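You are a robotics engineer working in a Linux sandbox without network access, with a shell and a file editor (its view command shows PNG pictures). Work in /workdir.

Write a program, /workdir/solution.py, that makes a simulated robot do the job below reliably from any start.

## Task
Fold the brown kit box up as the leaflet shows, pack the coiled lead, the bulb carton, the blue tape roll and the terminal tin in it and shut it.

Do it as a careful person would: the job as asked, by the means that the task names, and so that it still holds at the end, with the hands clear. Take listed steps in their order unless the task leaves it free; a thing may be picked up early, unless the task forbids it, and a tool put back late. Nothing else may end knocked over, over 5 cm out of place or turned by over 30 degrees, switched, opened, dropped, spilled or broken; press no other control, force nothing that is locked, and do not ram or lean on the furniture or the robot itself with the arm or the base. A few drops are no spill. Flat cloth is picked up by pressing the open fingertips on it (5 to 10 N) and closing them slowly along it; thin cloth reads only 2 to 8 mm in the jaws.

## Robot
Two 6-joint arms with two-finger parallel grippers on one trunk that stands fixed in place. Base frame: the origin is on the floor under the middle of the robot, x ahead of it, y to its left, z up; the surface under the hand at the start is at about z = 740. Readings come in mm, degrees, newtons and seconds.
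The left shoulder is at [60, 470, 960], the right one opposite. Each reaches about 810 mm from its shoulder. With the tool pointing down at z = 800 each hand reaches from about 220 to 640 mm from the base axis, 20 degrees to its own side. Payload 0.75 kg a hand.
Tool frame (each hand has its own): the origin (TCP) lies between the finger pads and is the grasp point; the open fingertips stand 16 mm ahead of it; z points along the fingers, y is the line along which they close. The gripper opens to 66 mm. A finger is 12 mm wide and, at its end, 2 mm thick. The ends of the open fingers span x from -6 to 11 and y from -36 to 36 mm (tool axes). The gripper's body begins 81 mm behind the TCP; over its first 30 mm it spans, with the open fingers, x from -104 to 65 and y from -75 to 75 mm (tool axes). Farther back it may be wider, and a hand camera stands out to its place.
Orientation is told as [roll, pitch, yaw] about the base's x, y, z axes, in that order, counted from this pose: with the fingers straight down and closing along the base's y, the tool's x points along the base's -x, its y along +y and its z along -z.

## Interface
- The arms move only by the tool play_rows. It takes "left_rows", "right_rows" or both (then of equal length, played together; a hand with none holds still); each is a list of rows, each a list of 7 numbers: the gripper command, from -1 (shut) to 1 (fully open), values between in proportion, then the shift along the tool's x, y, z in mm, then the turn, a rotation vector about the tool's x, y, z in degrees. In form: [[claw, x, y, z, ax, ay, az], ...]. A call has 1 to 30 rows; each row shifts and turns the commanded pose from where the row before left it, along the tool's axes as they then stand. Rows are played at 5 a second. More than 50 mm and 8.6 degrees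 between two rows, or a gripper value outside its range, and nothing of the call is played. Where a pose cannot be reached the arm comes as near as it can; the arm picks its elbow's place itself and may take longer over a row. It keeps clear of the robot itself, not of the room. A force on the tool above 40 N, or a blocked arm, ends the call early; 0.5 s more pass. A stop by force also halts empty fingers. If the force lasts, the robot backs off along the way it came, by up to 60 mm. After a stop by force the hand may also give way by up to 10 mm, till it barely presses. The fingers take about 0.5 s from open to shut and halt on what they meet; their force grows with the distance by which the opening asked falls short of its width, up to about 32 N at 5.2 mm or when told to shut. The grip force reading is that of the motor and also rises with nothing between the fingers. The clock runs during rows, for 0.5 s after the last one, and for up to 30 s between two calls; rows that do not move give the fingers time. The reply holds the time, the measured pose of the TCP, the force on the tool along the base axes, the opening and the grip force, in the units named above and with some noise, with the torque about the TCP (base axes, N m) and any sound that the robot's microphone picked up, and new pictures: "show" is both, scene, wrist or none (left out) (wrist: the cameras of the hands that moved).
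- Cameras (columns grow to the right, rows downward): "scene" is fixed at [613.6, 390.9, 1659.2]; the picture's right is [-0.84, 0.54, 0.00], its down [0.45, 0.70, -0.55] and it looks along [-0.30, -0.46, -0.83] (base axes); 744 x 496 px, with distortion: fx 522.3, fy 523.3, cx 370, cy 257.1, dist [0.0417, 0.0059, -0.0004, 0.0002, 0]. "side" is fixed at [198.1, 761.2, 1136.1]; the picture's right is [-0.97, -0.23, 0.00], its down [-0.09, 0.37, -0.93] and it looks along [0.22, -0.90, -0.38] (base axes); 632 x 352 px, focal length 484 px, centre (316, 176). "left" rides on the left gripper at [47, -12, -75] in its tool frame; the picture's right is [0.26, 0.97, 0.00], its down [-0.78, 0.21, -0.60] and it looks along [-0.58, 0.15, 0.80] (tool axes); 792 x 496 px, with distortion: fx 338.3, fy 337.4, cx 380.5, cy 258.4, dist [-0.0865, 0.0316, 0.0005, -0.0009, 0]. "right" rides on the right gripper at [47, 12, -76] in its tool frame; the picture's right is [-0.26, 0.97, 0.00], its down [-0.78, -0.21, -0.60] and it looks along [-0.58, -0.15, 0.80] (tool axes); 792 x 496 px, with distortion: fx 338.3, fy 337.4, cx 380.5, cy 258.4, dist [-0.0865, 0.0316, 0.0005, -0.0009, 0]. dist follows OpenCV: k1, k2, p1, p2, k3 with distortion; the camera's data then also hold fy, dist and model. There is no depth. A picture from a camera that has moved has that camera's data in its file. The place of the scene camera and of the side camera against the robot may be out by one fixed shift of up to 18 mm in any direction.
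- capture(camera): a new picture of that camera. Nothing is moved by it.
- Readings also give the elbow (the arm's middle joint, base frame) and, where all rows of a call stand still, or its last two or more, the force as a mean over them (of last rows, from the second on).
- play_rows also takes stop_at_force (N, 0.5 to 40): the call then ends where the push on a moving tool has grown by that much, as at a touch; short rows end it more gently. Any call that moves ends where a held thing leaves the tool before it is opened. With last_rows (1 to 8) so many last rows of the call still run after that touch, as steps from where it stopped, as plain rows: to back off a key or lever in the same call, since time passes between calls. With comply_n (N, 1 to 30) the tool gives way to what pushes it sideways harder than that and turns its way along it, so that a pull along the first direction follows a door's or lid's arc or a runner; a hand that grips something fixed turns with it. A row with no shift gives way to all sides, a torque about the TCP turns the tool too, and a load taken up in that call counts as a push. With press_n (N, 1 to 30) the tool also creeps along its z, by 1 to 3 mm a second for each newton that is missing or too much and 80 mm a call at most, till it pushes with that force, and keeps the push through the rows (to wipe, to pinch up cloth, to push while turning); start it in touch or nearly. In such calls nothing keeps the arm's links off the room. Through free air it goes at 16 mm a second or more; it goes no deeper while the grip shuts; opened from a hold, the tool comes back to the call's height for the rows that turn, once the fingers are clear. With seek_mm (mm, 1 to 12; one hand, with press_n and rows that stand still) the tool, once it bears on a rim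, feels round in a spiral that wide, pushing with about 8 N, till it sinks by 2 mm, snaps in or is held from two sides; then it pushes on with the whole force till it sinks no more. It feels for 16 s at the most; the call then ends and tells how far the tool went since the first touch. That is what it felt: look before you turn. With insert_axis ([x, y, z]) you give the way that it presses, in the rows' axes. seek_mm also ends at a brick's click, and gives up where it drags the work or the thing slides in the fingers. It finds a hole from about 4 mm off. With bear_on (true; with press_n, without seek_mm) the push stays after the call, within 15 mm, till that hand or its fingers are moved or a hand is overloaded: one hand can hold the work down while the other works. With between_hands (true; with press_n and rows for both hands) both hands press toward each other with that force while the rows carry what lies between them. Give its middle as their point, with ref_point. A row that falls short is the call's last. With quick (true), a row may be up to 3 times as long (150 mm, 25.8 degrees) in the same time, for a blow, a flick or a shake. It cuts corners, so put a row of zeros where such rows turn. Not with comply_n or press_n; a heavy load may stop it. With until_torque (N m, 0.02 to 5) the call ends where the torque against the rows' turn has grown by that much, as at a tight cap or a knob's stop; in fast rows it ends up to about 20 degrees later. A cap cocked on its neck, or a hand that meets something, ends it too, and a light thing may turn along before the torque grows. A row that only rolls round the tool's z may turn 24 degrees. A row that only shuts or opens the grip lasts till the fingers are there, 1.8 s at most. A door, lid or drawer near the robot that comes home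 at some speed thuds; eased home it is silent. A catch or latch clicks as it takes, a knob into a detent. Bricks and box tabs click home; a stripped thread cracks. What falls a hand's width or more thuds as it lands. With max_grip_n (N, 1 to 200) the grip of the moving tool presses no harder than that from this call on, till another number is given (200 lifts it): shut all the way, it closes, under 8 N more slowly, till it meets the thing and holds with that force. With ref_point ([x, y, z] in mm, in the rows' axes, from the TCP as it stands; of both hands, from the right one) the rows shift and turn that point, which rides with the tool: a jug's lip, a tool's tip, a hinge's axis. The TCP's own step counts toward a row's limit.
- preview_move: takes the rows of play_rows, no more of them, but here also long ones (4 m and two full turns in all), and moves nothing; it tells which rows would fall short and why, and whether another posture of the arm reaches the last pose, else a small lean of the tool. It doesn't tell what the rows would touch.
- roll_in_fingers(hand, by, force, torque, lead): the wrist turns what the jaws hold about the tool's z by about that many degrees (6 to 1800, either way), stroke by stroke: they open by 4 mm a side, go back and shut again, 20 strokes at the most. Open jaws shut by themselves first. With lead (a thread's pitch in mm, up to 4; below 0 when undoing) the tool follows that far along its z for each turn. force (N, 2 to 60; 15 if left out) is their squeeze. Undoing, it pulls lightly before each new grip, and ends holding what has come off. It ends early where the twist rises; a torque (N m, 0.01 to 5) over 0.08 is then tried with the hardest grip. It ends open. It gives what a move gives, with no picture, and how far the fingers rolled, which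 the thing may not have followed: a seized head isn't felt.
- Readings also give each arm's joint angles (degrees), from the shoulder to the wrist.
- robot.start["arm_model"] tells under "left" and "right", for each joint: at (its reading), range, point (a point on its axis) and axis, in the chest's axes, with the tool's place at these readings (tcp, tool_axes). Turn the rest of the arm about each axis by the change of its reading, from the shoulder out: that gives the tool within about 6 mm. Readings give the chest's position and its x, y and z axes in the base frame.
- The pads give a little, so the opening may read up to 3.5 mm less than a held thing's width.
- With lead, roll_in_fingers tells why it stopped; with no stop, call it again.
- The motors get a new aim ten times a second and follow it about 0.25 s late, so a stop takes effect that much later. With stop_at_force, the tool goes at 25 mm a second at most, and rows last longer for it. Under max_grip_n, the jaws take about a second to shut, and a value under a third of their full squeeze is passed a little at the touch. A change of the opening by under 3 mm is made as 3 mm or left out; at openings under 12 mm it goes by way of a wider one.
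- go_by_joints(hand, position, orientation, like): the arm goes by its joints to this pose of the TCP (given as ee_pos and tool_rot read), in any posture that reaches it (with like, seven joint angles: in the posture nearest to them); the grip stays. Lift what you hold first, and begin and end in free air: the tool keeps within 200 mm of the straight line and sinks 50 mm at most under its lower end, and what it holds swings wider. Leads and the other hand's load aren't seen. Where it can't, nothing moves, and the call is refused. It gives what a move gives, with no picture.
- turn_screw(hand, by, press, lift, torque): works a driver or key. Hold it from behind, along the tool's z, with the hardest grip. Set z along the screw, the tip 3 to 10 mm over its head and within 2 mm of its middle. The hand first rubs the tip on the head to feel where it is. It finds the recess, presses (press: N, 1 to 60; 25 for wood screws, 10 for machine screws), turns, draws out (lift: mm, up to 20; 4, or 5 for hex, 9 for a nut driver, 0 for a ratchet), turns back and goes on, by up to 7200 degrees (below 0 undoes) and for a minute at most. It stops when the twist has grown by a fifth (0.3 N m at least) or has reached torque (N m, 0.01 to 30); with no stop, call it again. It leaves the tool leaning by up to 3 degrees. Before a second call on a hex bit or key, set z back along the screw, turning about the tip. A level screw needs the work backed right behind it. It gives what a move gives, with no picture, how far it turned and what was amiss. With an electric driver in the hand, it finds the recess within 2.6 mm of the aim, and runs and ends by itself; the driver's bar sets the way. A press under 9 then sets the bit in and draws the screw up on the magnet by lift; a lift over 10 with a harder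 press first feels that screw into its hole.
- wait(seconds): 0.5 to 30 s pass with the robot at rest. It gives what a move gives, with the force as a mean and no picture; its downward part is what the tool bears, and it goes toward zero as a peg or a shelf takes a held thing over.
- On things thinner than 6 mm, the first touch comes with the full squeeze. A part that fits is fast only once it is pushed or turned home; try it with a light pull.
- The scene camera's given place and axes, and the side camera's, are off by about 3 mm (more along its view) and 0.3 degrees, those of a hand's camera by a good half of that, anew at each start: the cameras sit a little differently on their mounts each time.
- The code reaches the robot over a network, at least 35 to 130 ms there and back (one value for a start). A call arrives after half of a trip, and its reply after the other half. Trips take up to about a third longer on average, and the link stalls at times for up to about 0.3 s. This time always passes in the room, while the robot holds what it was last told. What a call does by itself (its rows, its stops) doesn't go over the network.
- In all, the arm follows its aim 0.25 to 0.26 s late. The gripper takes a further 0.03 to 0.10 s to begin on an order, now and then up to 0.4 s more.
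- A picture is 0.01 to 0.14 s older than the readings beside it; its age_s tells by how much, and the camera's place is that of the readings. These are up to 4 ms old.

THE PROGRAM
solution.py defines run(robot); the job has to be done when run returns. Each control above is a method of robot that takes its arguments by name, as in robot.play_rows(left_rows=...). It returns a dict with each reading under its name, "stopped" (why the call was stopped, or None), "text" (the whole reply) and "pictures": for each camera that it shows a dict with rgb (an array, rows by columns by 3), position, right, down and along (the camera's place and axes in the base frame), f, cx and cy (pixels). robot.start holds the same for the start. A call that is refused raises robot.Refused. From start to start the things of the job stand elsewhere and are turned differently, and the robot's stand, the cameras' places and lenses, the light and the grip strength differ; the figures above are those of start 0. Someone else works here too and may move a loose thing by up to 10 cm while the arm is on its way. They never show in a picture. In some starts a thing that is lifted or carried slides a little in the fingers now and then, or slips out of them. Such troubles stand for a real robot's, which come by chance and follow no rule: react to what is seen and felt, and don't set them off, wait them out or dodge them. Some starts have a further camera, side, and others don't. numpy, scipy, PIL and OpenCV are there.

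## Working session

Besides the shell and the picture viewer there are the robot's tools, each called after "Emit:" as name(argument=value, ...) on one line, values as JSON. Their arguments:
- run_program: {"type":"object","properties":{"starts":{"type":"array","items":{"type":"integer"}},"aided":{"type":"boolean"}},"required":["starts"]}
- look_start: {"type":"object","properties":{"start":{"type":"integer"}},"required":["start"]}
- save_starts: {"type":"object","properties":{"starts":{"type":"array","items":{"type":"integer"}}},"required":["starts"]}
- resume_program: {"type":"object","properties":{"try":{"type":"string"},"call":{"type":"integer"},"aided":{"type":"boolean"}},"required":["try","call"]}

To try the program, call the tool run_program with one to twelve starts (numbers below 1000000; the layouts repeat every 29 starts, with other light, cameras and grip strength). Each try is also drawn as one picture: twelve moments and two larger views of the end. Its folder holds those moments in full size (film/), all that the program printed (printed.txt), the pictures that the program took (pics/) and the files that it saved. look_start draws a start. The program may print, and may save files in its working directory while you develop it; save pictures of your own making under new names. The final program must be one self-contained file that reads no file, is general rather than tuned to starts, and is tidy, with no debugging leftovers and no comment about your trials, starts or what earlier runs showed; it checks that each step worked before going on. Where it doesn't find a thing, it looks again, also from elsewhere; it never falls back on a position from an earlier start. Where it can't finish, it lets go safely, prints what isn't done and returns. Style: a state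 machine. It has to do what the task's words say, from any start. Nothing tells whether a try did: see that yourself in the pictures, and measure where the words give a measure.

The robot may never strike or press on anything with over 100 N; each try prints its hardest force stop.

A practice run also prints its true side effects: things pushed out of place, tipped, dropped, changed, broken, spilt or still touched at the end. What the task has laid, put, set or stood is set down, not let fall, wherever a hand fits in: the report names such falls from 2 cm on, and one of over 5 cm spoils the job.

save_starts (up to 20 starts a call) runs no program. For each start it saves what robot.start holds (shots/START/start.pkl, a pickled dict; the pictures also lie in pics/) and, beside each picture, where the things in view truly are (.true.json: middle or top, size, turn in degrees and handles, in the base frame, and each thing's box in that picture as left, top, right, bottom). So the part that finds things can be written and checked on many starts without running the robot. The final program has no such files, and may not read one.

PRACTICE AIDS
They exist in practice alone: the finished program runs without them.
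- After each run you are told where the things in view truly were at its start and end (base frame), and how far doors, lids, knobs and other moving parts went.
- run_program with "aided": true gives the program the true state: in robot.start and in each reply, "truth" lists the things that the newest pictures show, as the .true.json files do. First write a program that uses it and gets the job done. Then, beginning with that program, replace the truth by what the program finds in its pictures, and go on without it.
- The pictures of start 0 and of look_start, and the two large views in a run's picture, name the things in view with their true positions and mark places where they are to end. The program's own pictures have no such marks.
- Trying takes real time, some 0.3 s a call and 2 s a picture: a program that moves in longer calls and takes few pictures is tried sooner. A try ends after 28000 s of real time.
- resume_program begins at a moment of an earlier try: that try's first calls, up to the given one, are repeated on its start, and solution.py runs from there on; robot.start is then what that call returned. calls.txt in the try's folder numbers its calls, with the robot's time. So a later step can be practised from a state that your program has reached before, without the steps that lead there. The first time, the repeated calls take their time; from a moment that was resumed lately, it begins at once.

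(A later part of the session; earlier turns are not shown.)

View /workdir/work/a.png

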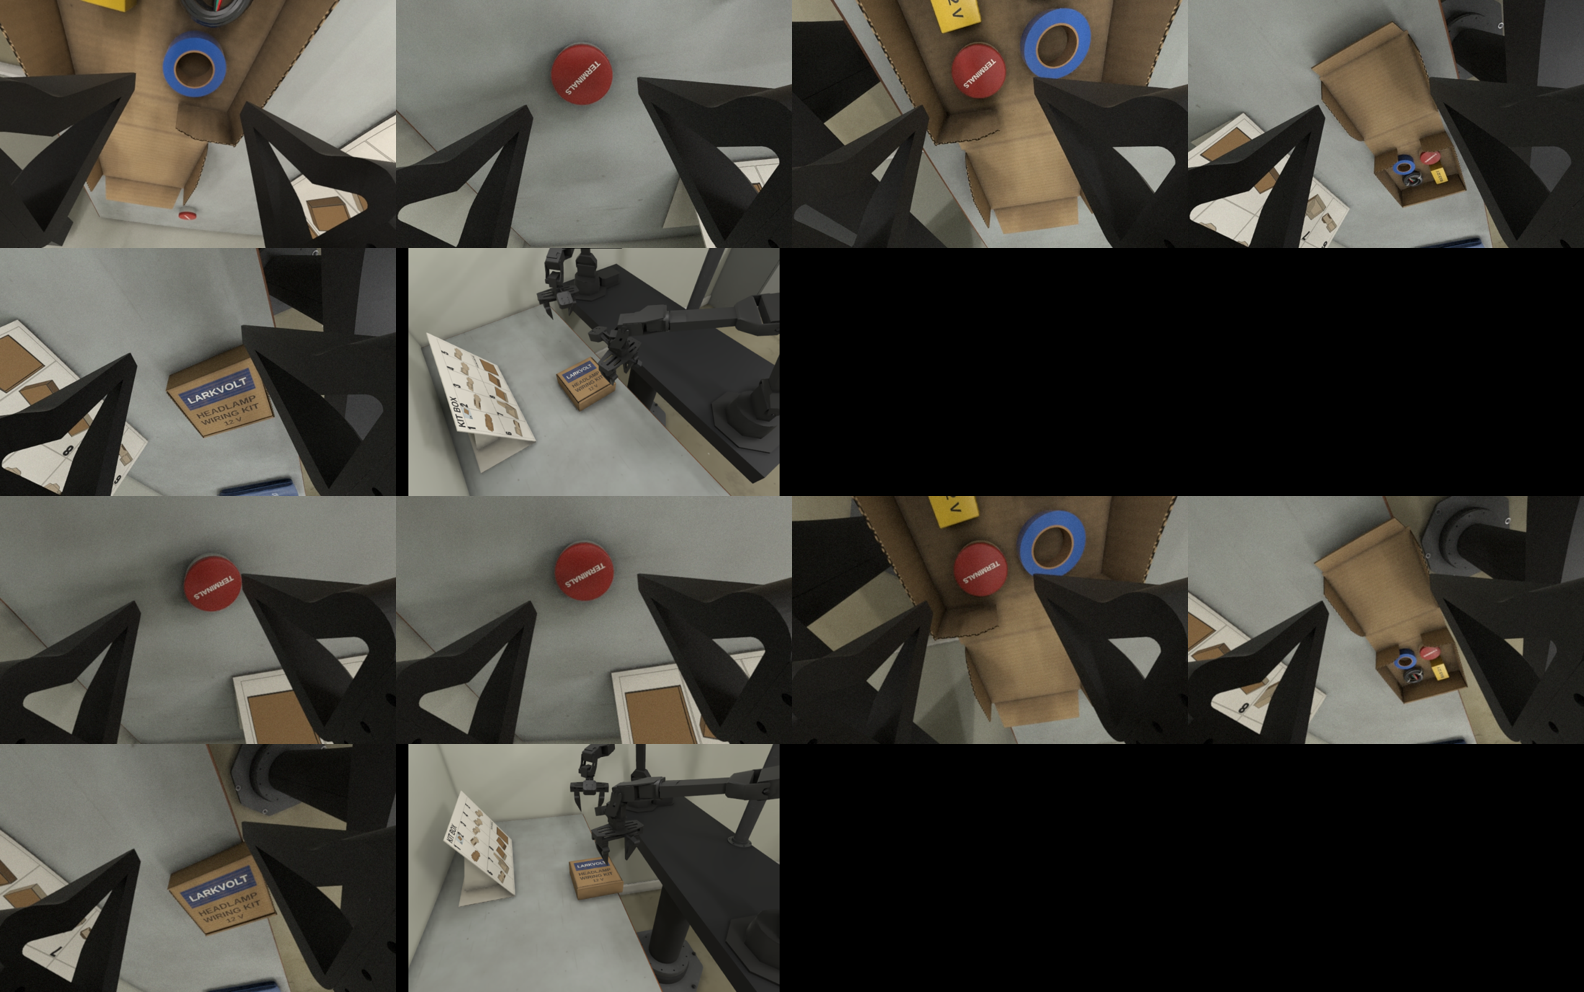

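Emit:
run_program(starts=[203,204,206,209,182,183,185,187,189,193,196,197])

```text
start 203: the program ran to its end; ended at 1270 s after 605 calls; force stops 0; side effects: none; picture: runs/090_start203/film.png
truly, at the start (base frame, mm): brown kit box middle [415.0, -107.0, 741.0], turned 154.0 degrees; coiled lead middle [426.0, 163.0, 750.0], turned -48.0 degrees; brown kit box inside top [415.0, -108.0, 742.0], turned 154.0 degrees; bulb carton middle [394.0, 294.0, 754.0], turned -151.0 degrees; blue tape roll middle [532.0, 172.0, 749.0], turned 97.0 degrees; terminal tin middle [427.0, -490.0, 750.0], turned -125.0 degrees; brown kit box right back ear middle [266.0, -159.0, 741.0], turned to 0.0 degrees (shut 90.0, open 0.0); brown kit box back wall middle [367.0, -208.0, 741.0], turned to -0.0 degrees (shut 90.0, open 0.0); brown kit box right side middle [314.0, -58.0, 741.0], turned to 0.0 degrees (shut 90.0, open 0.0); brown kit box right lid wing middle [226.0, -264.0, 741.0], turned to 0.0 degrees (shut 90.0, open 0.0); brown kit box lid middle [320.0, -305.0, 741.0], turned to -0.0 degrees (shut 90.0, open 0.0); brown kit box left back ear middle [468.0, -256.0, 741.0], turned to 0.0 degrees (shut 90.0, open 0.0); brown kit box left side middle [517.0, -156.0, 741.0], turned to -0.0 degrees (shut 90.0, open 0.0); brown kit box right front ear middle [363.0, 43.0, 741.0], turned to -0.0 degrees (shut 90.0, open 0.0); brown kit box front wall middle [464.0, -6.0, 741.0], turned to -0.0 degrees (shut 90.0, open 0.0); brown kit box left lid wing middle [411.0, -353.0, 741.0], turned to 0.0 degrees (shut 90.0, open 0.0)
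truly, at the end (base frame, mm): brown kit box middle [378.0, 1.0, 741.0], turned -179.0 degrees; coiled lead middle [409.0, 33.0, 753.0], turned -95.0 degrees; brown kit box inside top [378.0, 0.0, 742.0], turned -179.0 degrees; bulb carton middle [338.0, 30.0, 756.0], turned 90.0 degrees; blue tape roll middle [409.0, -34.0, 752.0], turned 41.0 degrees; terminal tin middle [350.0, -38.0, 753.0], turned 148.0 degrees; brown kit box wall top middle [377.0, 84.0, 794.0], turned to 84.4 degrees (shut 90.0, open 0.0); brown kit box lid flap middle [377.0, 77.0, 776.0], turned to 88.6 degrees (shut 90.0, open 0.0); brown kit box front wall middle [377.0, 87.0, 768.0], turned to 89.5 degrees (shut 90.0, open 0.0); brown kit box right front ear middle [320.0, 83.0, 768.0], turned to 89.6 degrees (shut 90.0, open 0.0); brown kit box inner wall middle [377.0, 81.0, 768.0], turned to 94.8 degrees (shut 90.0, open 0.0); brown kit box left front ear middle [434.0, 85.0, 767.0], turned to 89.6 degrees (shut 90.0, open 0.0); brown kit box back wall middle [380.0, -85.0, 768.0], turned to 87.6 degrees (shut 90.0, open 0.0); brown kit box lid middle [378.0, -5.0, 796.0], turned to 90.9 degrees (shut 90.0, open 0.0); brown kit box right back ear middle [322.0, -82.0, 768.0], turned to 89.4 degrees (shut 90.0, open 0.0); brown kit box right lid wing middle [297.0, -2.0, 775.0], turned to 92.0 degrees (shut 90.0, open 0.0)
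truly, parts that move: brown kit box right back ear turns from 90 (shut) to 0 (open) degrees: 0 at the start, -33.1 to 139.5 on the way, 89.4 at the end; brown kit box back wall turns from 90 (shut) to 0 (open) degrees: -0 at the start, -0.7 to 90.5 on the way, 87.6 at the end; brown kit box right side turns from 90 (shut) to 0 (open) degrees: 0 at the start, -7.9 to 149.4 on the way, 89.1 at the end; brown kit box right lid wing turns from 90 (shut) to 0 (open) degrees: 0 at the start, 0 to 155.4 on the way, 92 at the end; brown kit box lid turns from 90 (shut) to 0 (open) degrees: -0 at the start, -0.4 to 90.9 on the way, 90.9 at the end; brown kit box left back ear turns from 90 (shut) to 0 (open) degrees: 0 at the start, -69.7 to 149.8 on the way, 89.5 at the end; brown kit box left side turns from 90 (shut) to 0 (open) degrees: -0 at the start, -0 to 159.1 on the way, 89.9 at the end; brown kit box right front ear turns from 90 (shut) to 0 (open) degrees: -0 at the start, -33.2 to 140.3 on the way, 89.6 at the end

start 204: the program ran to its end; ended at 1391 s after 668 calls; force stops 1, the hardest at 40 N; side effects: none; picture: runs/090_start204/film.png
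truly, at the start (base frame, mm): brown kit box middle [471.0, -14.0, 741.0], turned 171.0 degrees; coiled lead middle [480.0, 296.0, 750.0], turned -116.0 degrees; brown kit box inside top [471.0, -15.0, 742.0], turned 171.0 degrees; bulb carton middle [702.0, 255.0, 754.0], turned 148.0 degrees; blue tape roll middle [596.0, 220.0, 749.0], turned -6.0 degrees; terminal tin middle [361.0, -446.0, 750.0], turned -57.0 degrees; folded blue t-shirt middle [472.0, 738.0, 769.0], turned -89.0 degrees; brown kit box right back ear middle [343.0, -106.0, 741.0], turned to 0.0 degrees (shut 90.0, open 0.0); folded blue t-shirt middle [479.0, 741.0, 749.0], turned -91.0 degrees; brown kit box right side middle [360.0, 4.0, 741.0], turned to -0.0 degrees (shut 90.0, open 0.0); brown kit box right lid wing middle [334.0, -218.0, 741.0], turned to 0.0 degrees (shut 90.0, open 0.0); brown kit box back wall middle [453.0, -124.0, 741.0], turned to -0.0 degrees (shut 90.0, open 0.0); brown kit box lid middle [436.0, -230.0, 741.0], turned to 0.0 degrees (shut 90.0, open 0.0); brown kit box right front ear middle [378.0, 115.0, 741.0], turned to -0.0 degrees (shut 90.0, open 0.0); brown kit box left back ear middle [565.0, -141.0, 741.0], turned to 0.0 degrees (shut 90.0, open 0.0); brown kit box lid flap middle [420.0, -332.0, 741.0], turned to 0.0 degrees (shut 90.0, open 0.0)
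truly, at the end (base frame, mm): brown kit box middle [386.0, 9.0, 741.0], turned -179.0 degrees; coiled lead middle [418.0, 36.0, 753.0], turned 178.0 degrees; bulb carton middle [347.0, 34.0, 756.0], turned 92.0 degrees; blue tape roll middle [417.0, -26.0, 752.0], turned 110.0 degrees; terminal tin middle [354.0, -38.0, 753.0], turned -150.0 degrees; brown kit box wall top middle [384.0, 92.0, 794.0], turned to 89.8 degrees (shut 90.0, open 0.0); brown kit box front wall middle [384.0, 95.0, 768.0], turned to 89.5 degrees (shut 90.0, open 0.0); brown kit box lid flap middle [384.0, 85.0, 770.0], turned to 85.6 degrees (shut 90.0, open 0.0); brown kit box inner wall middle [384.0, 89.0, 768.0], turned to 90.6 degrees (shut 90.0, open 0.0); brown kit box right front ear middle [327.0, 90.0, 767.0], turned to 89.6 degrees (shut 90.0, open 0.0); brown kit box left front ear middle [441.0, 93.0, 768.0], turned to 89.6 degrees (shut 90.0, open 0.0); brown kit box lid middle [386.0, 3.0, 793.0], turned to 92.9 degrees (shut 90.0, open 0.0); brown kit box back wall middle [388.0, -78.0, 768.0], turned to 87.7 degrees (shut 90.0, open 0.0); brown kit box right back ear middle [331.0, -75.0, 767.0], turned to 89.5 degrees (shut 90.0, open 0.0); brown kit box right lid wing middle [303.0, 4.0, 772.0], turned to 88.7 degrees (shut 90.0, open 0.0); brown kit box left back ear middle [446.0, -72.0, 767.0], turned to 89.5 degrees (shut 90.0, open 0.0)
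truly, parts that move: brown kit box right back ear turns from 90 (shut) to 0 (open) degrees: 0 at the start, -44.9 to 143.5 on the way, 89.5 at the end; brown kit box right side turns from 90 (shut) to 0 (open) degrees: -0 at the start, -9 to 152 on the way, 89.8 at the end; brown kit box right lid wing turns from 90 (shut) to 0 (open) degrees: 0 at the start, 0 to 149.6 on the way, 88.7 at the end; brown kit box back wall turns from 90 (shut) to 0 (open) degrees: -0 at the start, -1.1 to 89.2 on the way, 87.7 at the end; brown kit box lid turns from 90 (shut) to 0 (open) degrees: 0 at the start, -1.6 to 92.9 on the way, 92.9 at the end; brown kit box right front ear turns from 90 (shut) to 0 (open) degrees: -0 at the start, -45 to 140.1 on the way, 89.6 at the end; brown kit box left back ear turns from 90 (shut) to 0 (open) degrees: 0 at the start, -40.1 to 148.9 on the way, 89.5 at the end; brown kit box lid flap turns from 90 (shut) to 0 (open) degrees: 0 at the start, 0 to 108.3 on the way, 85.6 at the end
raise the far side: stopped in row 3 (left hand): the force on the tool passed its limit at 40 N (the readings are from after the stop); the commanded pose is now the measured one

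start 206: the program ran to its end; ended at 1291 s after 618 calls; force stops 0; side effects: none; picture: runs/090_start206/film.png
truly, at the start (base frame, mm): brown kit box middle [457.0, -152.0, 741.0], turned 161.0 degrees; coiled lead middle [378.0, 222.0, 750.0], turned 139.0 degrees; brown kit box inside top [456.0, -154.0, 742.0], turned 161.0 degrees; bulb carton middle [564.0, 108.0, 754.0], turned 42.0 degrees; blue tape roll middle [567.0, 266.0, 749.0], turned 17.0 degrees; terminal tin middle [412.0, -578.0, 750.0], turned 66.0 degrees; brown kit box right front ear middle [387.0, -10.0, 741.0], turned to -0.0 degrees (shut 90.0, open 0.0); brown kit box back wall middle [421.0, -258.0, 741.0], turned to -0.0 degrees (shut 90.0, open 0.0); brown kit box right back ear middle [314.0, -221.0, 741.0], turned to 0.0 degrees (shut 90.0, open 0.0); brown kit box right side middle [350.0, -116.0, 741.0], turned to -0.0 degrees (shut 90.0, open 0.0); brown kit box inner wall middle [512.0, 8.0, 741.0], turned to -0.0 degrees (shut 90.0, open 0.0); brown kit box lid middle [386.0, -360.0, 741.0], turned to 0.0 degrees (shut 90.0, open 0.0); brown kit box wall top middle [503.0, -19.0, 741.0], turned to -0.0 degrees (shut 90.0, open 0.0); brown kit box left back ear middle [527.0, -294.0, 741.0], turned to 0.0 degrees (shut 90.0, open 0.0); brown kit box right lid wing middle [287.0, -330.0, 741.0], turned to 0.0 degrees (shut 90.0, open 0.0); brown kit box front wall middle [493.0, -46.0, 741.0], turned to -0.0 degrees (shut 90.0, open 0.0)
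truly, at the end (base frame, mm): brown kit box middle [377.0, 3.0, 741.0], turned -179.0 degrees; coiled lead middle [405.0, 35.0, 753.0], turned 89.0 degrees; brown kit box inside top [377.0, 1.0, 742.0], turned -179.0 degrees; bulb carton middle [338.0, 34.0, 756.0], turned -90.0 degrees; blue tape roll middle [410.0, -31.0, 752.0], turned 132.0 degrees; terminal tin middle [346.0, -36.0, 753.0], turned -8.0 degrees; brown kit box wall top middle [376.0, 86.0, 794.0], turned to 90.7 degrees (shut 90.0, open 0.0); brown kit box front wall middle [376.0, 89.0, 768.0], turned to 89.5 degrees (shut 90.0, open 0.0); brown kit box lid flap middle [376.0, 79.0, 771.0], turned to 86.5 degrees (shut 90.0, open 0.0); brown kit box right front ear middle [319.0, 85.0, 768.0], turned to 89.6 degrees (shut 90.0, open 0.0); brown kit box inner wall middle [376.0, 83.0, 768.0], turned to 89.7 degrees (shut 90.0, open 0.0); brown kit box left front ear middle [433.0, 86.0, 767.0], turned to 89.6 degrees (shut 90.0, open 0.0); brown kit box lid middle [377.0, -3.0, 793.0], turned to 92.1 degrees (shut 90.0, open 0.0); brown kit box back wall middle [379.0, -84.0, 768.0], turned to 88.1 degrees (shut 90.0, open 0.0); brown kit box right back ear middle [321.0, -81.0, 768.0], turned to 89.5 degrees (shut 90.0, open 0.0); brown kit box left back ear middle [436.0, -79.0, 767.0], turned to 89.5 degrees (shut 90.0, open 0.0)
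truly, parts that move: brown kit box right front ear turns from 90 (shut) to 0 (open) degrees: -0 at the start, -32.9 to 140.2 on the way, 89.6 at the end; brown kit box back wall turns from 90 (shut) to 0 (open) degrees: -0 at the start, -0.5 to 90.4 on the way, 88.1 at the end; brown kit box right back ear turns from 90 (shut) to 0 (open) degrees: 0 at the start, -32.8 to 138.3 on the way, 89.5 at the end; brown kit box right side turns from 90 (shut) to 0 (open) degrees: -0 at the start, -10.2 to 149.3 on the way, 89.3 at the end; brown kit box inner wall turns from 90 (shut) to 0 (open) degrees: -0 at the start, -3.8 to 105.9 on the way, 89.7 at the end; brown kit box lid turns from 90 (shut) to 0 (open) degrees: 0 at the start, -0.2 to 92.1 on the way, 92.1 at the end; brown kit box wall top turns from 90 (shut) to 0 (open) degrees: -0 at the start, -0.3 to 99.9 on the way, 90.7 at the end; brown kit box left back ear turns from 90 (shut) to 0 (open) degrees: 0 at the start, -70.1 to 148.4 on the way, 89.5 at the end

start 209: the program ran to its end; ended at 1373 s after 646 calls; force stops 1, the hardest at 40 N; side effects: none; picture: runs/090_start209/film.png
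truly, at the start (base frame, mm): brown kit box middle [389.0, -33.0, 741.0], turned 168.0 degrees; coiled lead middle [360.0, 330.0, 750.0], turned -69.0 degrees; brown kit box inside top [389.0, -34.0, 742.0], turned 168.0 degrees; bulb carton middle [621.0, 233.0, 754.0], turned -60.0 degrees; blue tape roll middle [591.0, 149.0, 749.0], turned -4.0 degrees; terminal tin middle [387.0, -462.0, 750.0], turned 150.0 degrees; folded blue t-shirt middle [472.0, 738.0, 769.0], turned -89.0 degrees; brown kit box right back ear middle [256.0, -118.0, 741.0], turned to 0.0 degrees (shut 90.0, open 0.0); brown kit box right side middle [279.0, -9.0, 741.0], turned to -0.0 degrees (shut 90.0, open 0.0); folded blue t-shirt middle [479.0, 741.0, 749.0], turned -91.0 degrees; brown kit box back wall middle [365.0, -142.0, 741.0], turned to -0.0 degrees (shut 90.0, open 0.0); brown kit box right lid wing middle [241.0, -229.0, 741.0], turned to 0.0 degrees (shut 90.0, open 0.0); brown kit box lid middle [342.0, -247.0, 741.0], turned to 0.0 degrees (shut 90.0, open 0.0); brown kit box right front ear middle [303.0, 101.0, 741.0], turned to -0.0 degrees (shut 90.0, open 0.0); brown kit box front wall middle [413.0, 77.0, 741.0], turned to -0.0 degrees (shut 90.0, open 0.0); brown kit box left back ear middle [475.0, -166.0, 741.0], turned to 0.0 degrees (shut 90.0, open 0.0)
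truly, at the end (base frame, mm): brown kit box middle [384.0, 4.0, 741.0], turned -179.0 degrees; coiled lead middle [415.0, 33.0, 753.0], turned -131.0 degrees; brown kit box inside top [384.0, 3.0, 742.0], turned -179.0 degrees; bulb carton middle [346.0, 30.0, 756.0], turned 91.0 degrees; blue tape roll middle [415.0, -28.0, 752.0], turned 118.0 degrees; terminal tin middle [351.0, -36.0, 753.0], turned 60.0 degrees; brown kit box wall top middle [383.0, 87.0, 794.0], turned to 91.4 degrees (shut 90.0, open 0.0); brown kit box front wall middle [383.0, 90.0, 768.0], turned to 89.5 degrees (shut 90.0, open 0.0); brown kit box right front ear middle [326.0, 86.0, 768.0], turned to 89.6 degrees (shut 90.0, open 0.0); brown kit box inner wall middle [383.0, 85.0, 768.0], turned to 89.1 degrees (shut 90.0, open 0.0); brown kit box lid flap middle [383.0, 81.0, 767.0], turned to 85.2 degrees (shut 90.0, open 0.0); brown kit box left front ear middle [440.0, 88.0, 768.0], turned to 89.6 degrees (shut 90.0, open 0.0); brown kit box lid middle [384.0, -1.0, 791.0], turned to 93.3 degrees (shut 90.0, open 0.0); brown kit box back wall middle [386.0, -82.0, 768.0], turned to 88.3 degrees (shut 90.0, open 0.0); brown kit box right back ear middle [328.0, -79.0, 768.0], turned to 89.5 degrees (shut 90.0, open 0.0); brown kit box right lid wing middle [302.0, 0.0, 771.0], turned to 90.6 degrees (shut 90.0, open 0.0)
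truly, parts that move: brown kit box right back ear turns from 90 (shut) to 0 (open) degrees: 0 at the start, -27.7 to 141.9 on the way, 89.5 at the end; brown kit box right side turns from 90 (shut) to 0 (open) degrees: -0 at the start, -14.3 to 147.9 on the way, 89.4 at the end; brown kit box back wall turns from 90 (shut) to 0 (open) degrees: -0 at the start, -0.5 to 89.8 on the way, 88.3 at the end; brown kit box right lid wing turns from 90 (shut) to 0 (open) degrees: 0 at the start, 0 to 152.2 on the way, 90.6 at the end; brown kit box lid turns from 90 (shut) to 0 (open) degrees: 0 at the start, -1.3 to 93.3 on the way, 93.3 at the end; brown kit box right front ear turns from 90 (shut) to 0 (open) degrees: -0 at the start, -27.7 to 139.8 on the way, 89.6 at the end; brown kit box front wall turns from 90 (shut) to 0 (open) degrees: -0 at the start, -1.4 to 90.5 on the way, 89.5 at the end; brown kit box left back ear turns from 90 (shut) to 0 (open) degrees: 0 at the start, -39.7 to 147.1 on the way, 89.5 at the end
get hold of the blank: stopped in row 12 (left hand): the force on the tool passed its limit at 40 N (the readings are from after the stop); the commanded pose is now the measured one

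start 182: the program ran to its end; ended at 1293 s after 609 calls; force stops 0; side effects: none; picture: runs/090_start182/film.png
truly, at the start (base frame, mm): brown kit box middle [402.0, -36.0, 741.0], turned 166.0 degrees; coiled lead middle [288.0, 217.0, 750.0], turned 61.0 degrees; brown kit box inside top [402.0, -37.0, 742.0], turned 166.0 degrees; bulb carton middle [420.0, 303.0, 754.0], turned 98.0 degrees; blue tape roll middle [636.0, 148.0, 749.0], turned 147.0 degrees; terminal tin middle [367.0, -502.0, 750.0], turned -155.0 degrees; brown kit box back wall middle [375.0, -144.0, 741.0], turned to -0.0 degrees (shut 90.0, open 0.0); brown kit box right back ear middle [266.0, -116.0, 741.0], turned to 0.0 degrees (shut 90.0, open 0.0); brown kit box right side middle [293.0, -8.0, 741.0], turned to 0.0 degrees (shut 90.0, open 0.0); brown kit box lid middle [348.0, -248.0, 741.0], turned to 0.0 degrees (shut 90.0, open 0.0); brown kit box right front ear middle [322.0, 101.0, 741.0], turned to -0.0 degrees (shut 90.0, open 0.0); brown kit box right lid wing middle [247.0, -226.0, 741.0], turned to 0.0 degrees (shut 90.0, open 0.0); brown kit box left back ear middle [484.0, -172.0, 741.0], turned to 0.0 degrees (shut 90.0, open 0.0); brown kit box left side middle [512.0, -64.0, 741.0], turned to -0.0 degrees (shut 90.0, open 0.0); brown kit box wall top middle [438.0, 101.0, 741.0], turned to -0.0 degrees (shut 90.0, open 0.0); brown kit box front wall middle [430.0, 73.0, 741.0], turned to -0.0 degrees (shut 90.0, open 0.0)
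truly, at the end (base frame, mm): brown kit box middle [379.0, 8.0, 741.0], turned -180.0 degrees; coiled lead middle [406.0, 40.0, 753.0], turned 19.0 degrees; brown kit box inside top [379.0, 7.0, 742.0], turned -180.0 degrees; bulb carton middle [339.0, 37.0, 756.0], turned 91.0 degrees; blue tape roll middle [409.0, -27.0, 752.0], turned 87.0 degrees; terminal tin middle [350.0, -31.0, 753.0], turned 120.0 degrees; brown kit box wall top middle [378.0, 91.0, 794.0], turned to 90.2 degrees (shut 90.0, open 0.0); brown kit box lid flap middle [378.0, 84.0, 773.0], turned to 86.6 degrees (shut 90.0, open 0.0); brown kit box front wall middle [378.0, 94.0, 768.0], turned to 89.5 degrees (shut 90.0, open 0.0); brown kit box right front ear middle [321.0, 90.0, 768.0], turned to 89.6 degrees (shut 90.0, open 0.0); brown kit box inner wall middle [378.0, 88.0, 768.0], turned to 90.3 degrees (shut 90.0, open 0.0); brown kit box left front ear middle [435.0, 91.0, 767.0], turned to 89.6 degrees (shut 90.0, open 0.0); brown kit box lid middle [379.0, 2.0, 794.0], turned to 91.9 degrees (shut 90.0, open 0.0); brown kit box back wall middle [379.0, -79.0, 768.0], turned to 87.6 degrees (shut 90.0, open 0.0); brown kit box right back ear middle [321.0, -75.0, 768.0], turned to 89.5 degrees (shut 90.0, open 0.0); brown kit box right lid wing middle [296.0, 5.0, 774.0], turned to 89.7 degrees (shut 90.0, open 0.0)
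truly, parts that move: brown kit box back wall turns from 90 (shut) to 0 (open) degrees: -0 at the start, -0.7 to 90.5 on the way, 87.6 at the end; brown kit box right back ear turns from 90 (shut) to 0 (open) degrees: 0 at the start, -49.6 to 140.1 on the way, 89.5 at the end; brown kit box right side turns from 90 (shut) to 0 (open) degrees: 0 at the start, -7.6 to 153.3 on the way, 89.2 at the end; brown kit box lid turns from 90 (shut) to 0 (open) degrees: 0 at the start, -0.4 to 91.9 on the way, 91.9 at the end; brown kit box right front ear turns from 90 (shut) to 0 (open) degrees: -0 at the start, -49.7 to 140.7 on the way, 89.6 at the end; brown kit box right lid wing turns from 90 (shut) to 0 (open) degrees: 0 at the start, 0 to 150.9 on the way, 89.7 at the end; brown kit box left back ear turns from 90 (shut) to 0 (open) degrees: 0 at the start, -70.1 to 148.8 on the way, 89.5 at the end; brown kit box left side turns from 90 (shut) to 0 (open) degrees: -0 at the start, -0 to 159.2 on the way, 90.5 at the end

start 183: the program ran to its end; ended at 1267 s after 605 calls; force stops 0; side effects: none; picture: runs/090_start183/film.png
truly, at the start (base frame, mm): brown kit box middle [467.0, -98.0, 741.0], turned 177.0 degrees; coiled lead middle [320.0, 284.0, 750.0], turned -162.0 degrees; brown kit box inside top [467.0, -100.0, 742.0], turned 177.0 degrees; bulb carton middle [655.0, 202.0, 754.0], turned -172.0 degrees; blue tape roll middle [424.0, 294.0, 749.0], turned 99.0 degrees; terminal tin middle [449.0, -506.0, 750.0], turned -154.0 degrees; brown kit box inner wall middle [477.0, 71.0, 741.0], turned to -0.0 degrees (shut 90.0, open 0.0); brown kit box right front ear middle [361.0, 20.0, 741.0], turned to -0.0 degrees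 (shut 90.0, open 0.0); brown kit box wall top middle [475.0, 43.0, 741.0], turned to -0.0 degrees (shut 90.0, open 0.0); brown kit box front wall middle [473.0, 14.0, 741.0], turned to -0.0 degrees (shut 90.0, open 0.0); brown kit box right side middle [355.0, -92.0, 741.0], turned to -0.0 degrees (shut 90.0, open 0.0); brown kit box right back ear middle [348.0, -203.0, 741.0], turned to 0.0 degrees (shut 90.0, open 0.0); brown kit box left front ear middle [586.0, 7.0, 741.0], turned to -0.0 degrees (shut 90.0, open 0.0); brown kit box back wall middle [461.0, -210.0, 741.0], turned to -0.0 degrees (shut 90.0, open 0.0); brown kit box right lid wing middle [352.0, -315.0, 741.0], turned to 0.0 degrees (shut 90.0, open 0.0); brown kit box lid middle [455.0, -317.0, 741.0], turned to 0.0 degrees (shut 90.0, open 0.0)
truly, at the end (base frame, mm): brown kit box middle [376.0, 5.0, 741.0], turned -179.0 degrees; coiled lead middle [406.0, 36.0, 753.0], turned 144.0 degrees; brown kit box inside top [376.0, 4.0, 742.0], turned -179.0 degrees; bulb carton middle [336.0, 32.0, 756.0], turned 92.0 degrees; blue tape roll middle [406.0, -29.0, 752.0], turned -144.0 degrees; terminal tin middle [344.0, -36.0, 753.0], turned 122.0 degrees; brown kit box wall top middle [374.0, 88.0, 794.0], turned to 92.1 degrees (shut 90.0, open 0.0); brown kit box lid flap middle [374.0, 81.0, 772.0], turned to 86.3 degrees (shut 90.0, open 0.0); brown kit box front wall middle [374.0, 91.0, 768.0], turned to 89.5 degrees (shut 90.0, open 0.0); brown kit box right front ear middle [317.0, 86.0, 767.0], turned to 89.6 degrees (shut 90.0, open 0.0); brown kit box inner wall middle [374.0, 85.0, 768.0], turned to 88.4 degrees (shut 90.0, open 0.0); brown kit box left front ear middle [431.0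, 89.0, 767.0], turned to 89.6 degrees (shut 90.0, open 0.0); brown kit box lid middle [377.0, -1.0, 794.0], turned to 92.2 degrees (shut 90.0, open 0.0); brown kit box back wall middle [378.0, -82.0, 768.0], turned to 87.6 degrees (shut 90.0, open 0.0); brown kit box right back ear middle [321.0, -79.0, 767.0], turned to 89.5 degrees (shut 90.0, open 0.0); brown kit box right lid wing middle [294.0, 0.0, 773.0], turned to 89.9 degrees (shut 90.0, open 0.0)
truly, parts that move: brown kit box inner wall turns from 90 (shut) to 0 (open) degrees: -0 at the start, -3.6 to 107.9 on the way, 88.4 at the end; brown kit box right front ear turns from 90 (shut) to 0 (open) degrees: -0 at the start, -42.9 to 136 on the way, 89.6 at the end; brown kit box wall top turns from 90 (shut) to 0 (open) degrees: -0 at the start, -0.1 to 99.8 on the way, 92.1 at the end; brown kit box front wall turns from 90 (shut) to 0 (open) degrees: -0 at the start, -1.9 to 90.6 on the way, 89.5 at the end; brown kit box right side turns from 90 (shut) to 0 (open) degrees: -0 at the start, -12.4 to 151.7 on the way, 89.8 at the end; brown kit box right back ear turns from 90 (shut) to 0 (open) degrees: 0 at the start, -42.9 to 143.7 on the way, 89.5 at the end; brown kit box left front ear turns from 90 (shut) to 0 (open) degrees: -0 at the start, -40.7 to 141.8 on the way, 89.6 at the end; brown kit box back wall turns from 90 (shut) to 0 (open) degrees: -0 at the start, -1 to 90 on the way, 87.6 at the end

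start 185: the program ran to its end; ended at 1321 s after 648 calls; force stops 0; side effects: none; picture: runs/090_start185/film.png
truly, at the start (base frame, mm): brown kit box middle [391.0, 40.0, 741.0], turned -174.0 degrees; coiled lead middle [418.0, 363.0, 750.0], turned -22.0 degrees; brown kit box inside top [391.0, 39.0, 742.0], turned -174.0 degrees; bulb carton middle [340.0, 286.0, 754.0], turned -111.0 degrees; blue tape roll middle [592.0, 234.0, 749.0], turned 169.0 degrees; terminal tin middle [502.0, -399.0, 750.0], turned -176.0 degrees; brown kit box right back ear middle [290.0, -82.0, 741.0], turned to 0.0 degrees (shut 90.0, open 0.0); brown kit box back wall middle [402.0, -71.0, 741.0], turned to -0.0 degrees (shut 90.0, open 0.0); brown kit box right lid wing middle [311.0, -192.0, 741.0], turned to 0.0 degrees (shut 90.0, open 0.0); brown kit box lid middle [413.0, -178.0, 741.0], turned to 0.0 degrees (shut 90.0, open 0.0); brown kit box right side middle [279.0, 29.0, 741.0], turned to -0.0 degrees (shut 90.0, open 0.0); brown kit box inner wall middle [374.0, 209.0, 741.0], turned to -0.0 degrees (shut 90.0, open 0.0); brown kit box wall top middle [376.0, 181.0, 741.0], turned to -0.0 degrees (shut 90.0, open 0.0); brown kit box front wall middle [379.0, 152.0, 741.0], turned to -0.0 degrees (shut 90.0, open 0.0); brown kit box left back ear middle [514.0, -59.0, 741.0], turned to 0.0 degrees (shut 90.0, open 0.0); brown kit box left front ear middle [491.0, 163.0, 741.0], turned to -0.0 degrees (shut 90.0, open 0.0)
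truly, at the end (base frame, mm): brown kit box middle [380.0, -1.0, 741.0], turned 179.0 degrees; coiled lead middle [413.0, 24.0, 753.0], turned -88.0 degrees; brown kit box inside top [380.0, -3.0, 742.0], turned 179.0 degrees; bulb carton middle [343.0, 29.0, 756.0], turned -91.0 degrees; blue tape roll middle [411.0, -36.0, 752.0], turned 102.0 degrees; terminal tin middle [348.0, -36.0, 753.0], turned 83.0 degrees; brown kit box wall top middle [381.0, 82.0, 794.0], turned to 90.5 degrees (shut 90.0, open 0.0); brown kit box front wall middle [381.0, 84.0, 768.0], turned to 89.5 degrees (shut 90.0, open 0.0); brown kit box right front ear middle [324.0, 82.0, 768.0], turned to 89.6 degrees (shut 90.0, open 0.0); brown kit box inner wall middle [381.0, 79.0, 768.0], turned to 90.0 degrees (shut 90.0, open 0.0); brown kit box lid flap middle [381.0, 75.0, 766.0], turned to 84.3 degrees (shut 90.0, open 0.0); brown kit box left front ear middle [438.0, 81.0, 767.0], turned to 89.6 degrees (shut 90.0, open 0.0); brown kit box back wall middle [379.0, -88.0, 768.0], turned to 87.8 degrees (shut 90.0, open 0.0); brown kit box lid middle [380.0, -8.0, 791.0], turned to 94.1 degrees (shut 90.0, open 0.0); brown kit box right back ear middle [321.0, -84.0, 768.0], turned to 89.5 degrees (shut 90.0, open 0.0); brown kit box left back ear middle [437.0, -85.0, 767.0], turned to 89.5 degrees (shut 90.0, open 0.0)
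truly, parts that move: brown kit box right back ear turns from 90 (shut) to 0 (open) degrees: 0 at the start, -32.5 to 141.1 on the way, 89.5 at the end; brown kit box back wall turns from 90 (shut) to 0 (open) degrees: -0 at the start, -0.2 to 90.5 on the way, 87.8 at the end; brown kit box right lid wing turns from 90 (shut) to 0 (open) degrees: 0 at the start, 0 to 151.3 on the way, 89.9 at the end; brown kit box lid turns from 90 (shut) to 0 (open) degrees: 0 at the start, -1.3 to 94.1 on the way, 94.1 at the end; brown kit box right side turns from 90 (shut) to 0 (open) degrees: -0 at the start, -9.3 to 149.2 on the way, 89.5 at the end; brown kit box inner wall turns from 90 (shut) to 0 (open) degrees: -0 at the start, -3.2 to 109 on the way, 90 at the end; brown kit box wall top turns from 90 (shut) to 0 (open) degrees: -0 at the start, -0.4 to 98.1 on the way, 90.5 at the end; brown kit box front wall turns from 90 (shut) to 0 (open) degrees: -0 at the start, -2.1 to 90.5 on the way, 89.5 at the end
make room: stopped in row 7 (left hand): the held thing left the tool; the commanded pose is now the measured one
pack the terminal tin: stopped in row 5 (right hand): the held thing left the tool; the commanded pose is now the measured one

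start 187: the program ran to its end; ended at 1290 s after 617 calls; force stops 0; side effects: none; picture: runs/090_start187/film.png
truly, at the start (base frame, mm): brown kit box middle [369.0, -23.0, 741.0], turned 164.0 degrees; coiled lead middle [321.0, 221.0, 750.0], turned -133.0 degrees; brown kit box inside top [368.0, -24.0, 742.0], turned 164.0 degrees; bulb carton middle [486.0, 324.0, 754.0], turned -127.0 degrees; blue tape roll middle [628.0, 218.0, 749.0], turned 144.0 degrees; terminal tin middle [506.0, -420.0, 750.0], turned -24.0 degrees; brown kit box back wall middle [338.0, -130.0, 741.0], turned to -0.0 degrees (shut 90.0, open 0.0); brown kit box right back ear middle [230.0, -99.0, 741.0], turned to 0.0 degrees (shut 90.0, open 0.0); brown kit box right side middle [260.0, 8.0, 741.0], turned to -0.0 degrees (shut 90.0, open 0.0); brown kit box left back ear middle [446.0, -161.0, 741.0], turned to 0.0 degrees (shut 90.0, open 0.0); brown kit box inner wall middle [415.0, 140.0, 741.0], turned to -0.0 degrees (shut 90.0, open 0.0); brown kit box left side middle [477.0, -54.0, 741.0], turned to -0.0 degrees (shut 90.0, open 0.0); brown kit box wall top middle [408.0, 113.0, 741.0], turned to -0.0 degrees (shut 90.0, open 0.0); brown kit box right front ear middle [291.0, 116.0, 741.0], turned to -0.0 degrees (shut 90.0, open 0.0); brown kit box lid middle [308.0, -234.0, 741.0], turned to -0.0 degrees (shut 90.0, open 0.0); brown kit box front wall middle [399.0, 85.0, 741.0], turned to -0.0 degrees (shut 90.0, open 0.0)
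truly, at the end (base frame, mm): brown kit box middle [387.0, 5.0, 741.0], turned -179.0 degrees; coiled lead middle [417.0, 34.0, 753.0], turned -178.0 degrees; brown kit box inside top [387.0, 3.0, 742.0], turned -179.0 degrees; bulb carton middle [346.0, 33.0, 756.0], turned 91.0 degrees; blue tape roll middle [421.0, -29.0, 752.0], turned 78.0 degrees; terminal tin middle [353.0, -37.0, 753.0], turned -119.0 degrees; brown kit box wall top middle [385.0, 88.0, 794.0], turned to 89.6 degrees (shut 90.0, open 0.0); brown kit box front wall middle [385.0, 91.0, 768.0], turned to 89.5 degrees (shut 90.0, open 0.0); brown kit box lid flap middle [385.0, 81.0, 770.0], turned to 85.5 degrees (shut 90.0, open 0.0); brown kit box right front ear middle [328.0, 87.0, 768.0], turned to 89.6 degrees (shut 90.0, open 0.0); brown kit box inner wall middle [385.0, 85.0, 768.0], turned to 90.9 degrees (shut 90.0, open 0.0); brown kit box left front ear middle [442.0, 89.0, 768.0], turned to 89.6 degrees (shut 90.0, open 0.0); brown kit box lid middle [387.0, -1.0, 793.0], turned to 93.0 degrees (shut 90.0, open 0.0); brown kit box back wall middle [388.0, -82.0, 768.0], turned to 87.7 degrees (shut 90.0, open 0.0); brown kit box right back ear middle [331.0, -79.0, 768.0], turned to 89.5 degrees (shut 90.0, open 0.0); brown kit box right lid wing middle [304.0, 0.0, 772.0], turned to 89.5 degrees (shut 90.0, open 0.0)
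truly, parts that move: brown kit box back wall turns from 90 (shut) to 0 (open) degrees: -0 at the start, -1.1 to 88.8 on the way, 87.7 at the end; brown kit box right back ear turns from 90 (shut) to 0 (open) degrees: 0 at the start, -27.7 to 145.2 on the way, 89.5 at the end; brown kit box right side turns from 90 (shut) to 0 (open) degrees: -0 at the start, -6.1 to 148.1 on the way, 89.3 at the end; brown kit box left back ear turns from 90 (shut) to 0 (open) degrees: 0 at the start, -26.7 to 146.9 on the way, 89.5 at the end; brown kit box inner wall turns from 90 (shut) to 0 (open) degrees: -0 at the start, -3 to 104 on the way, 90.9 at the end; brown kit box left side turns from 90 (shut) to 0 (open) degrees: -0 at the start, -0 to 147 on the way, 89.3 at the end; brown kit box wall top turns from 90 (shut) to 0 (open) degrees: -0 at the start, -0.1 to 99 on the way, 89.6 at the end; brown kit box right front ear turns from 90 (shut) to 0 (open) degrees: -0 at the start, -27.7 to 139.1 on the way, 89.6 at the end

start 189: the program ran to its end; ended at 1271 s after 585 calls; force stops 0; side effects: none; picture: runs/090_start189/film.png
truly, at the start (base frame, mm): brown kit box middle [383.0, -11.0, 741.0], turned 169.0 degrees; coiled lead middle [551.0, 376.0, 750.0], turned 84.0 degrees; brown kit box inside top [383.0, -13.0, 742.0], turned 169.0 degrees; bulb carton middle [312.0, 242.0, 754.0], turned 90.0 degrees; blue tape roll middle [596.0, 213.0, 749.0], turned 92.0 degrees; terminal tin middle [476.0, -437.0, 750.0], turned 94.0 degrees; brown kit box back wall middle [362.0, -121.0, 741.0], turned to -0.0 degrees (shut 90.0, open 0.0); brown kit box right back ear middle [252.0, -100.0, 741.0], turned to 0.0 degrees (shut 90.0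, open 0.0); brown kit box right side middle [273.0, 10.0, 741.0], turned to -0.0 degrees (shut 90.0, open 0.0); brown kit box lid middle [343.0, -227.0, 741.0], turned to 0.0 degrees (shut 90.0, open 0.0); brown kit box left back ear middle [473.0, -141.0, 741.0], turned to 0.0 degrees (shut 90.0, open 0.0); brown kit box inner wall middle [415.0, 156.0, 741.0], turned to -0.0 degrees (shut 90.0, open 0.0); brown kit box left side middle [494.0, -32.0, 741.0], turned to -0.0 degrees (shut 90.0, open 0.0); brown kit box right lid wing middle [241.0, -211.0, 741.0], turned to 0.0 degrees (shut 90.0, open 0.0); brown kit box wall top middle [409.0, 128.0, 741.0], turned to -0.0 degrees (shut 90.0, open 0.0); brown kit box front wall middle [404.0, 99.0, 741.0], turned to -0.0 degrees (shut 90.0, open 0.0)
truly, at the end (base frame, mm): brown kit box middle [370.0, 3.0, 741.0], turned 179.0 degrees; coiled lead middle [404.0, 28.0, 753.0], turned 4.0 degrees; brown kit box inside top [370.0, 1.0, 742.0], turned 179.0 degrees; bulb carton middle [334.0, 35.0, 756.0], turned 89.0 degrees; blue tape roll middle [401.0, -32.0, 752.0], turned 86.0 degrees; brown kit box wall top middle [372.0, 86.0, 794.0], turned to 83.8 degrees (shut 90.0, open 0.0); brown kit box lid flap middle [371.0, 79.0, 773.0], turned to 87.9 degrees (shut 90.0, open 0.0); brown kit box front wall middle [372.0, 89.0, 768.0], turned to 89.5 degrees (shut 90.0, open 0.0); brown kit box inner wall middle [371.0, 83.0, 769.0], turned to 95.3 degrees (shut 90.0, open 0.0); brown kit box left front ear middle [429.0, 85.0, 768.0], turned to 89.6 degrees (shut 90.0, open 0.0); brown kit box back wall middle [369.0, -84.0, 768.0], turned to 87.6 degrees (shut 90.0, open 0.0); brown kit box lid middle [370.0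, -3.0, 795.0], turned to 91.8 degrees (shut 90.0, open 0.0); brown kit box left back ear middle [427.0, -81.0, 768.0], turned to 89.5 degrees (shut 90.0, open 0.0); brown kit box right lid wing middle [288.0, 2.0, 774.0], turned to 89.9 degrees (shut 90.0, open 0.0); brown kit box right side middle [284.0, 4.0, 768.0], turned to 89.2 degrees (shut 90.0, open 0.0); brown kit box left lid wing middle [452.0, -1.0, 774.0], turned to 92.0 degrees (shut 90.0, open 0.0)
truly, parts that move: brown kit box back wall turns from 90 (shut) to 0 (open) degrees: -0 at the start, -0.5 to 90.5 on the way, 87.6 at the end; brown kit box right back ear turns from 90 (shut) to 0 (open) degrees: 0 at the start, -33.9 to 143.4 on the way, 89.5 at the end; brown kit box right side turns from 90 (shut) to 0 (open) degrees: -0 at the start, -12.1 to 149.6 on the way, 89.2 at the end; brown kit box lid turns from 90 (shut) to 0 (open) degrees: 0 at the start, -0.7 to 91.8 on the way, 91.8 at the end; brown kit box left back ear turns from 90 (shut) to 0 (open) degrees: 0 at the start, -55.9 to 147.2 on the way, 89.5 at the end; brown kit box inner wall turns from 90 (shut) to 0 (open) degrees: -0 at the start, -3.5 to 107.8 on the way, 95.3 at the end; brown kit box left side turns from 90 (shut) to 0 (open) degrees: -0 at the start, -0 to 155.4 on the way, 89.2 at the end; brown kit box right lid wing turns from 90 (shut) to 0 (open) degrees: 0 at the start, 0 to 151.4 on the way, 89.9 at the end

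start 193: the program ran to its end; ended at 1316 s after 636 calls; force stops 0; side effects: none; picture: runs/090_start193/film.png
truly, at the start (base frame, mm): brown kit box middle [397.0, -224.0, 741.0], turned -20.0 degrees; coiled lead middle [504.0, 192.0, 750.0], turned -33.0 degrees; brown kit box inside top [398.0, -223.0, 742.0], turned -20.0 degrees; bulb carton middle [616.0, 38.0, 754.0], turned -150.0 degrees; blue tape roll middle [507.0, 364.0, 749.0], turned 113.0 degrees; terminal tin middle [316.0, -484.0, 750.0], turned 153.0 degrees; brown kit box left lid wing middle [377.0, 20.0, 741.0], turned to 0.0 degrees (shut 90.0, open 0.0); brown kit box lid flap middle [508.0, 79.0, 741.0], turned to 0.0 degrees (shut 90.0, open 0.0); brown kit box left back ear middle [330.0, -81.0, 741.0], turned to 0.0 degrees (shut 90.0, open 0.0); brown kit box lid middle [472.0, -18.0, 741.0], turned to 0.0 degrees (shut 90.0, open 0.0); brown kit box front wall middle [359.0, -330.0, 741.0], turned to -0.0 degrees (shut 90.0, open 0.0); brown kit box left side middle [291.0, -186.0, 741.0], turned to -0.0 degrees (shut 90.0, open 0.0); brown kit box wall top middle [349.0, -357.0, 741.0], turned to -0.0 degrees (shut 90.0, open 0.0); brown kit box left front ear middle [253.0, -291.0, 741.0], turned to -0.0 degrees (shut 90.0, open 0.0); brown kit box right side middle [503.0, -263.0, 741.0], turned to -0.0 degrees (shut 90.0, open 0.0); brown kit box back wall middle [436.0, -119.0, 741.0], turned to -0.0 degrees (shut 90.0, open 0.0)
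truly, at the end (base frame, mm): brown kit box middle [383.0, 1.0, 741.0], turned -1.0 degrees; coiled lead middle [414.0, -35.0, 753.0], turned 87.0 degrees; brown kit box inside top [383.0, 3.0, 742.0], turned -1.0 degrees; bulb carton middle [343.0, -29.0, 756.0], turned -92.0 degrees; blue tape roll middle [417.0, 34.0, 752.0], turned -146.0 degrees; terminal tin middle [352.0, 35.0, 753.0], turned -116.0 degrees; brown kit box wall top middle [381.0, -82.0, 794.0], turned to 86.2 degrees (shut 90.0, open 0.0); brown kit box front wall middle [381.0, -84.0, 768.0], turned to 89.5 degrees (shut 90.0, open 0.0); brown kit box lid flap middle [381.0, -74.0, 771.0], turned to 87.1 degrees (shut 90.0, open 0.0); brown kit box inner wall middle [381.0, -78.0, 768.0], turned to 93.0 degrees (shut 90.0, open 0.0); brown kit box left front ear middle [324.0, -80.0, 767.0], turned to 89.6 degrees (shut 90.0, open 0.0); brown kit box right front ear middle [438.0, -83.0, 767.0], turned to 89.6 degrees (shut 90.0, open 0.0); brown kit box back wall middle [385.0, 88.0, 768.0], turned to 87.7 degrees (shut 90.0, open 0.0); brown kit box left back ear middle [328.0, 86.0, 767.0], turned to 89.5 degrees (shut 90.0, open 0.0); brown kit box lid middle [383.0, 8.0, 793.0], turned to 92.7 degrees (shut 90.0, open 0.0); brown kit box right back ear middle [443.0, 83.0, 767.0], turned to 89.5 degrees (shut 90.0, open 0.0)
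truly, parts that move: brown kit box left lid wing turns from 90 (shut) to 0 (open) degrees: 0 at the start, 0 to 152.5 on the way, 90.4 at the end; brown kit box lid flap turns from 90 (shut) to 0 (open) degrees: 0 at the start, 0 to 103 on the way, 87.1 at the end; brown kit box left back ear turns from 90 (shut) to 0 (open) degrees: 0 at the start, -29.3 to 142.3 on the way, 89.5 at the end; brown kit box lid turns from 90 (shut) to 0 (open) degrees: 0 at the start, -0.4 to 92.7 on the way, 92.7 at the end; brown kit box front wall turns from 90 (shut) to 0 (open) degrees: -0 at the start, -1.3 to 90.5 on the way, 89.5 at the end; brown kit box left side turns from 90 (shut) to 0 (open) degrees: -0 at the start, -13 to 148.5 on the way, 90.3 at the end; brown kit box wall top turns from 90 (shut) to 0 (open) degrees: -0 at the start, -0.6 to 99.2 on the way, 86.2 at the end; brown kit box left front ear turns from 90 (shut) to 0 (open) degrees: -0 at the start, -29.4 to 140 on the way, 89.6 at the end

start 196: the program ran to its end; ended at 1301 s after 583 calls; force stops 0; side effects: none; picture: runs/090_start196/film.png
truly, at the start (base frame, mm): brown kit box middle [466.0, -30.0, 741.0], turned 171.0 degrees; coiled lead middle [386.0, 258.0, 750.0], turned 6.0 degrees; brown kit box inside top [466.0, -32.0, 742.0], turned 171.0 degrees; bulb carton middle [474.0, 226.0, 754.0], turned -90.0 degrees; blue tape roll middle [533.0, 283.0, 749.0], turned -2.0 degrees; terminal tin middle [377.0, -528.0, 750.0], turned -81.0 degrees; brown kit box right back ear middle [338.0, -123.0, 741.0], turned to 0.0 degrees (shut 90.0, open 0.0); brown kit box right front ear middle [373.0, 98.0, 741.0], turned to -0.0 degrees (shut 90.0, open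 0.0); brown kit box right lid wing middle [330.0, -235.0, 741.0], turned to 0.0 degrees (shut 90.0, open 0.0); brown kit box inner wall middle [493.0, 137.0, 741.0], turned to -0.0 degrees (shut 90.0, open 0.0); brown kit box wall top middle [488.0, 109.0, 741.0], turned to -0.0 degrees (shut 90.0, open 0.0); brown kit box back wall middle [449.0, -141.0, 741.0], turned to -0.0 degrees (shut 90.0, open 0.0); brown kit box right side middle [355.0, -13.0, 741.0], turned to -0.0 degrees (shut 90.0, open 0.0); brown kit box front wall middle [484.0, 80.0, 741.0], turned to -0.0 degrees (shut 90.0, open 0.0); brown kit box lid middle [432.0, -247.0, 741.0], turned to 0.0 degrees (shut 90.0, open 0.0); brown kit box lid flap middle [416.0, -349.0, 741.0], turned to 0.0 degrees (shut 90.0, open 0.0)
truly, at the end (base frame, mm): brown kit box middle [387.0, 2.0, 741.0], turned -179.0 degrees; coiled lead middle [416.0, 32.0, 753.0], turned -53.0 degrees; brown kit box inside top [387.0, 0.0, 742.0], turned -179.0 degrees; bulb carton middle [348.0, 31.0, 756.0], turned -89.0 degrees; blue tape roll middle [418.0, -34.0, 752.0], turned 110.0 degrees; terminal tin middle [352.0, -42.0, 753.0], turned -160.0 degrees; brown kit box wall top middle [386.0, 85.0, 794.0], turned to 90.3 degrees (shut 90.0, open 0.0); brown kit box lid flap middle [386.0, 78.0, 773.0], turned to 86.5 degrees (shut 90.0, open 0.0); brown kit box right front ear middle [329.0, 84.0, 768.0], turned to 89.6 degrees (shut 90.0, open 0.0); brown kit box front wall middle [386.0, 87.0, 768.0], turned to 89.5 degrees (shut 90.0, open 0.0); brown kit box inner wall middle [386.0, 82.0, 768.0], turned to 90.2 degrees (shut 90.0, open 0.0); brown kit box left front ear middle [443.0, 85.0, 768.0], turned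 to 89.6 degrees (shut 90.0, open 0.0); brown kit box lid middle [387.0, -5.0, 794.0], turned to 92.0 degrees (shut 90.0, open 0.0); brown kit box back wall middle [388.0, -85.0, 768.0], turned to 87.6 degrees (shut 90.0, open 0.0); brown kit box right back ear middle [330.0, -82.0, 768.0], turned to 89.5 degrees (shut 90.0, open 0.0); brown kit box right lid wing middle [304.0, -2.0, 774.0], turned to 87.9 degrees (shut 90.0, open 0.0)
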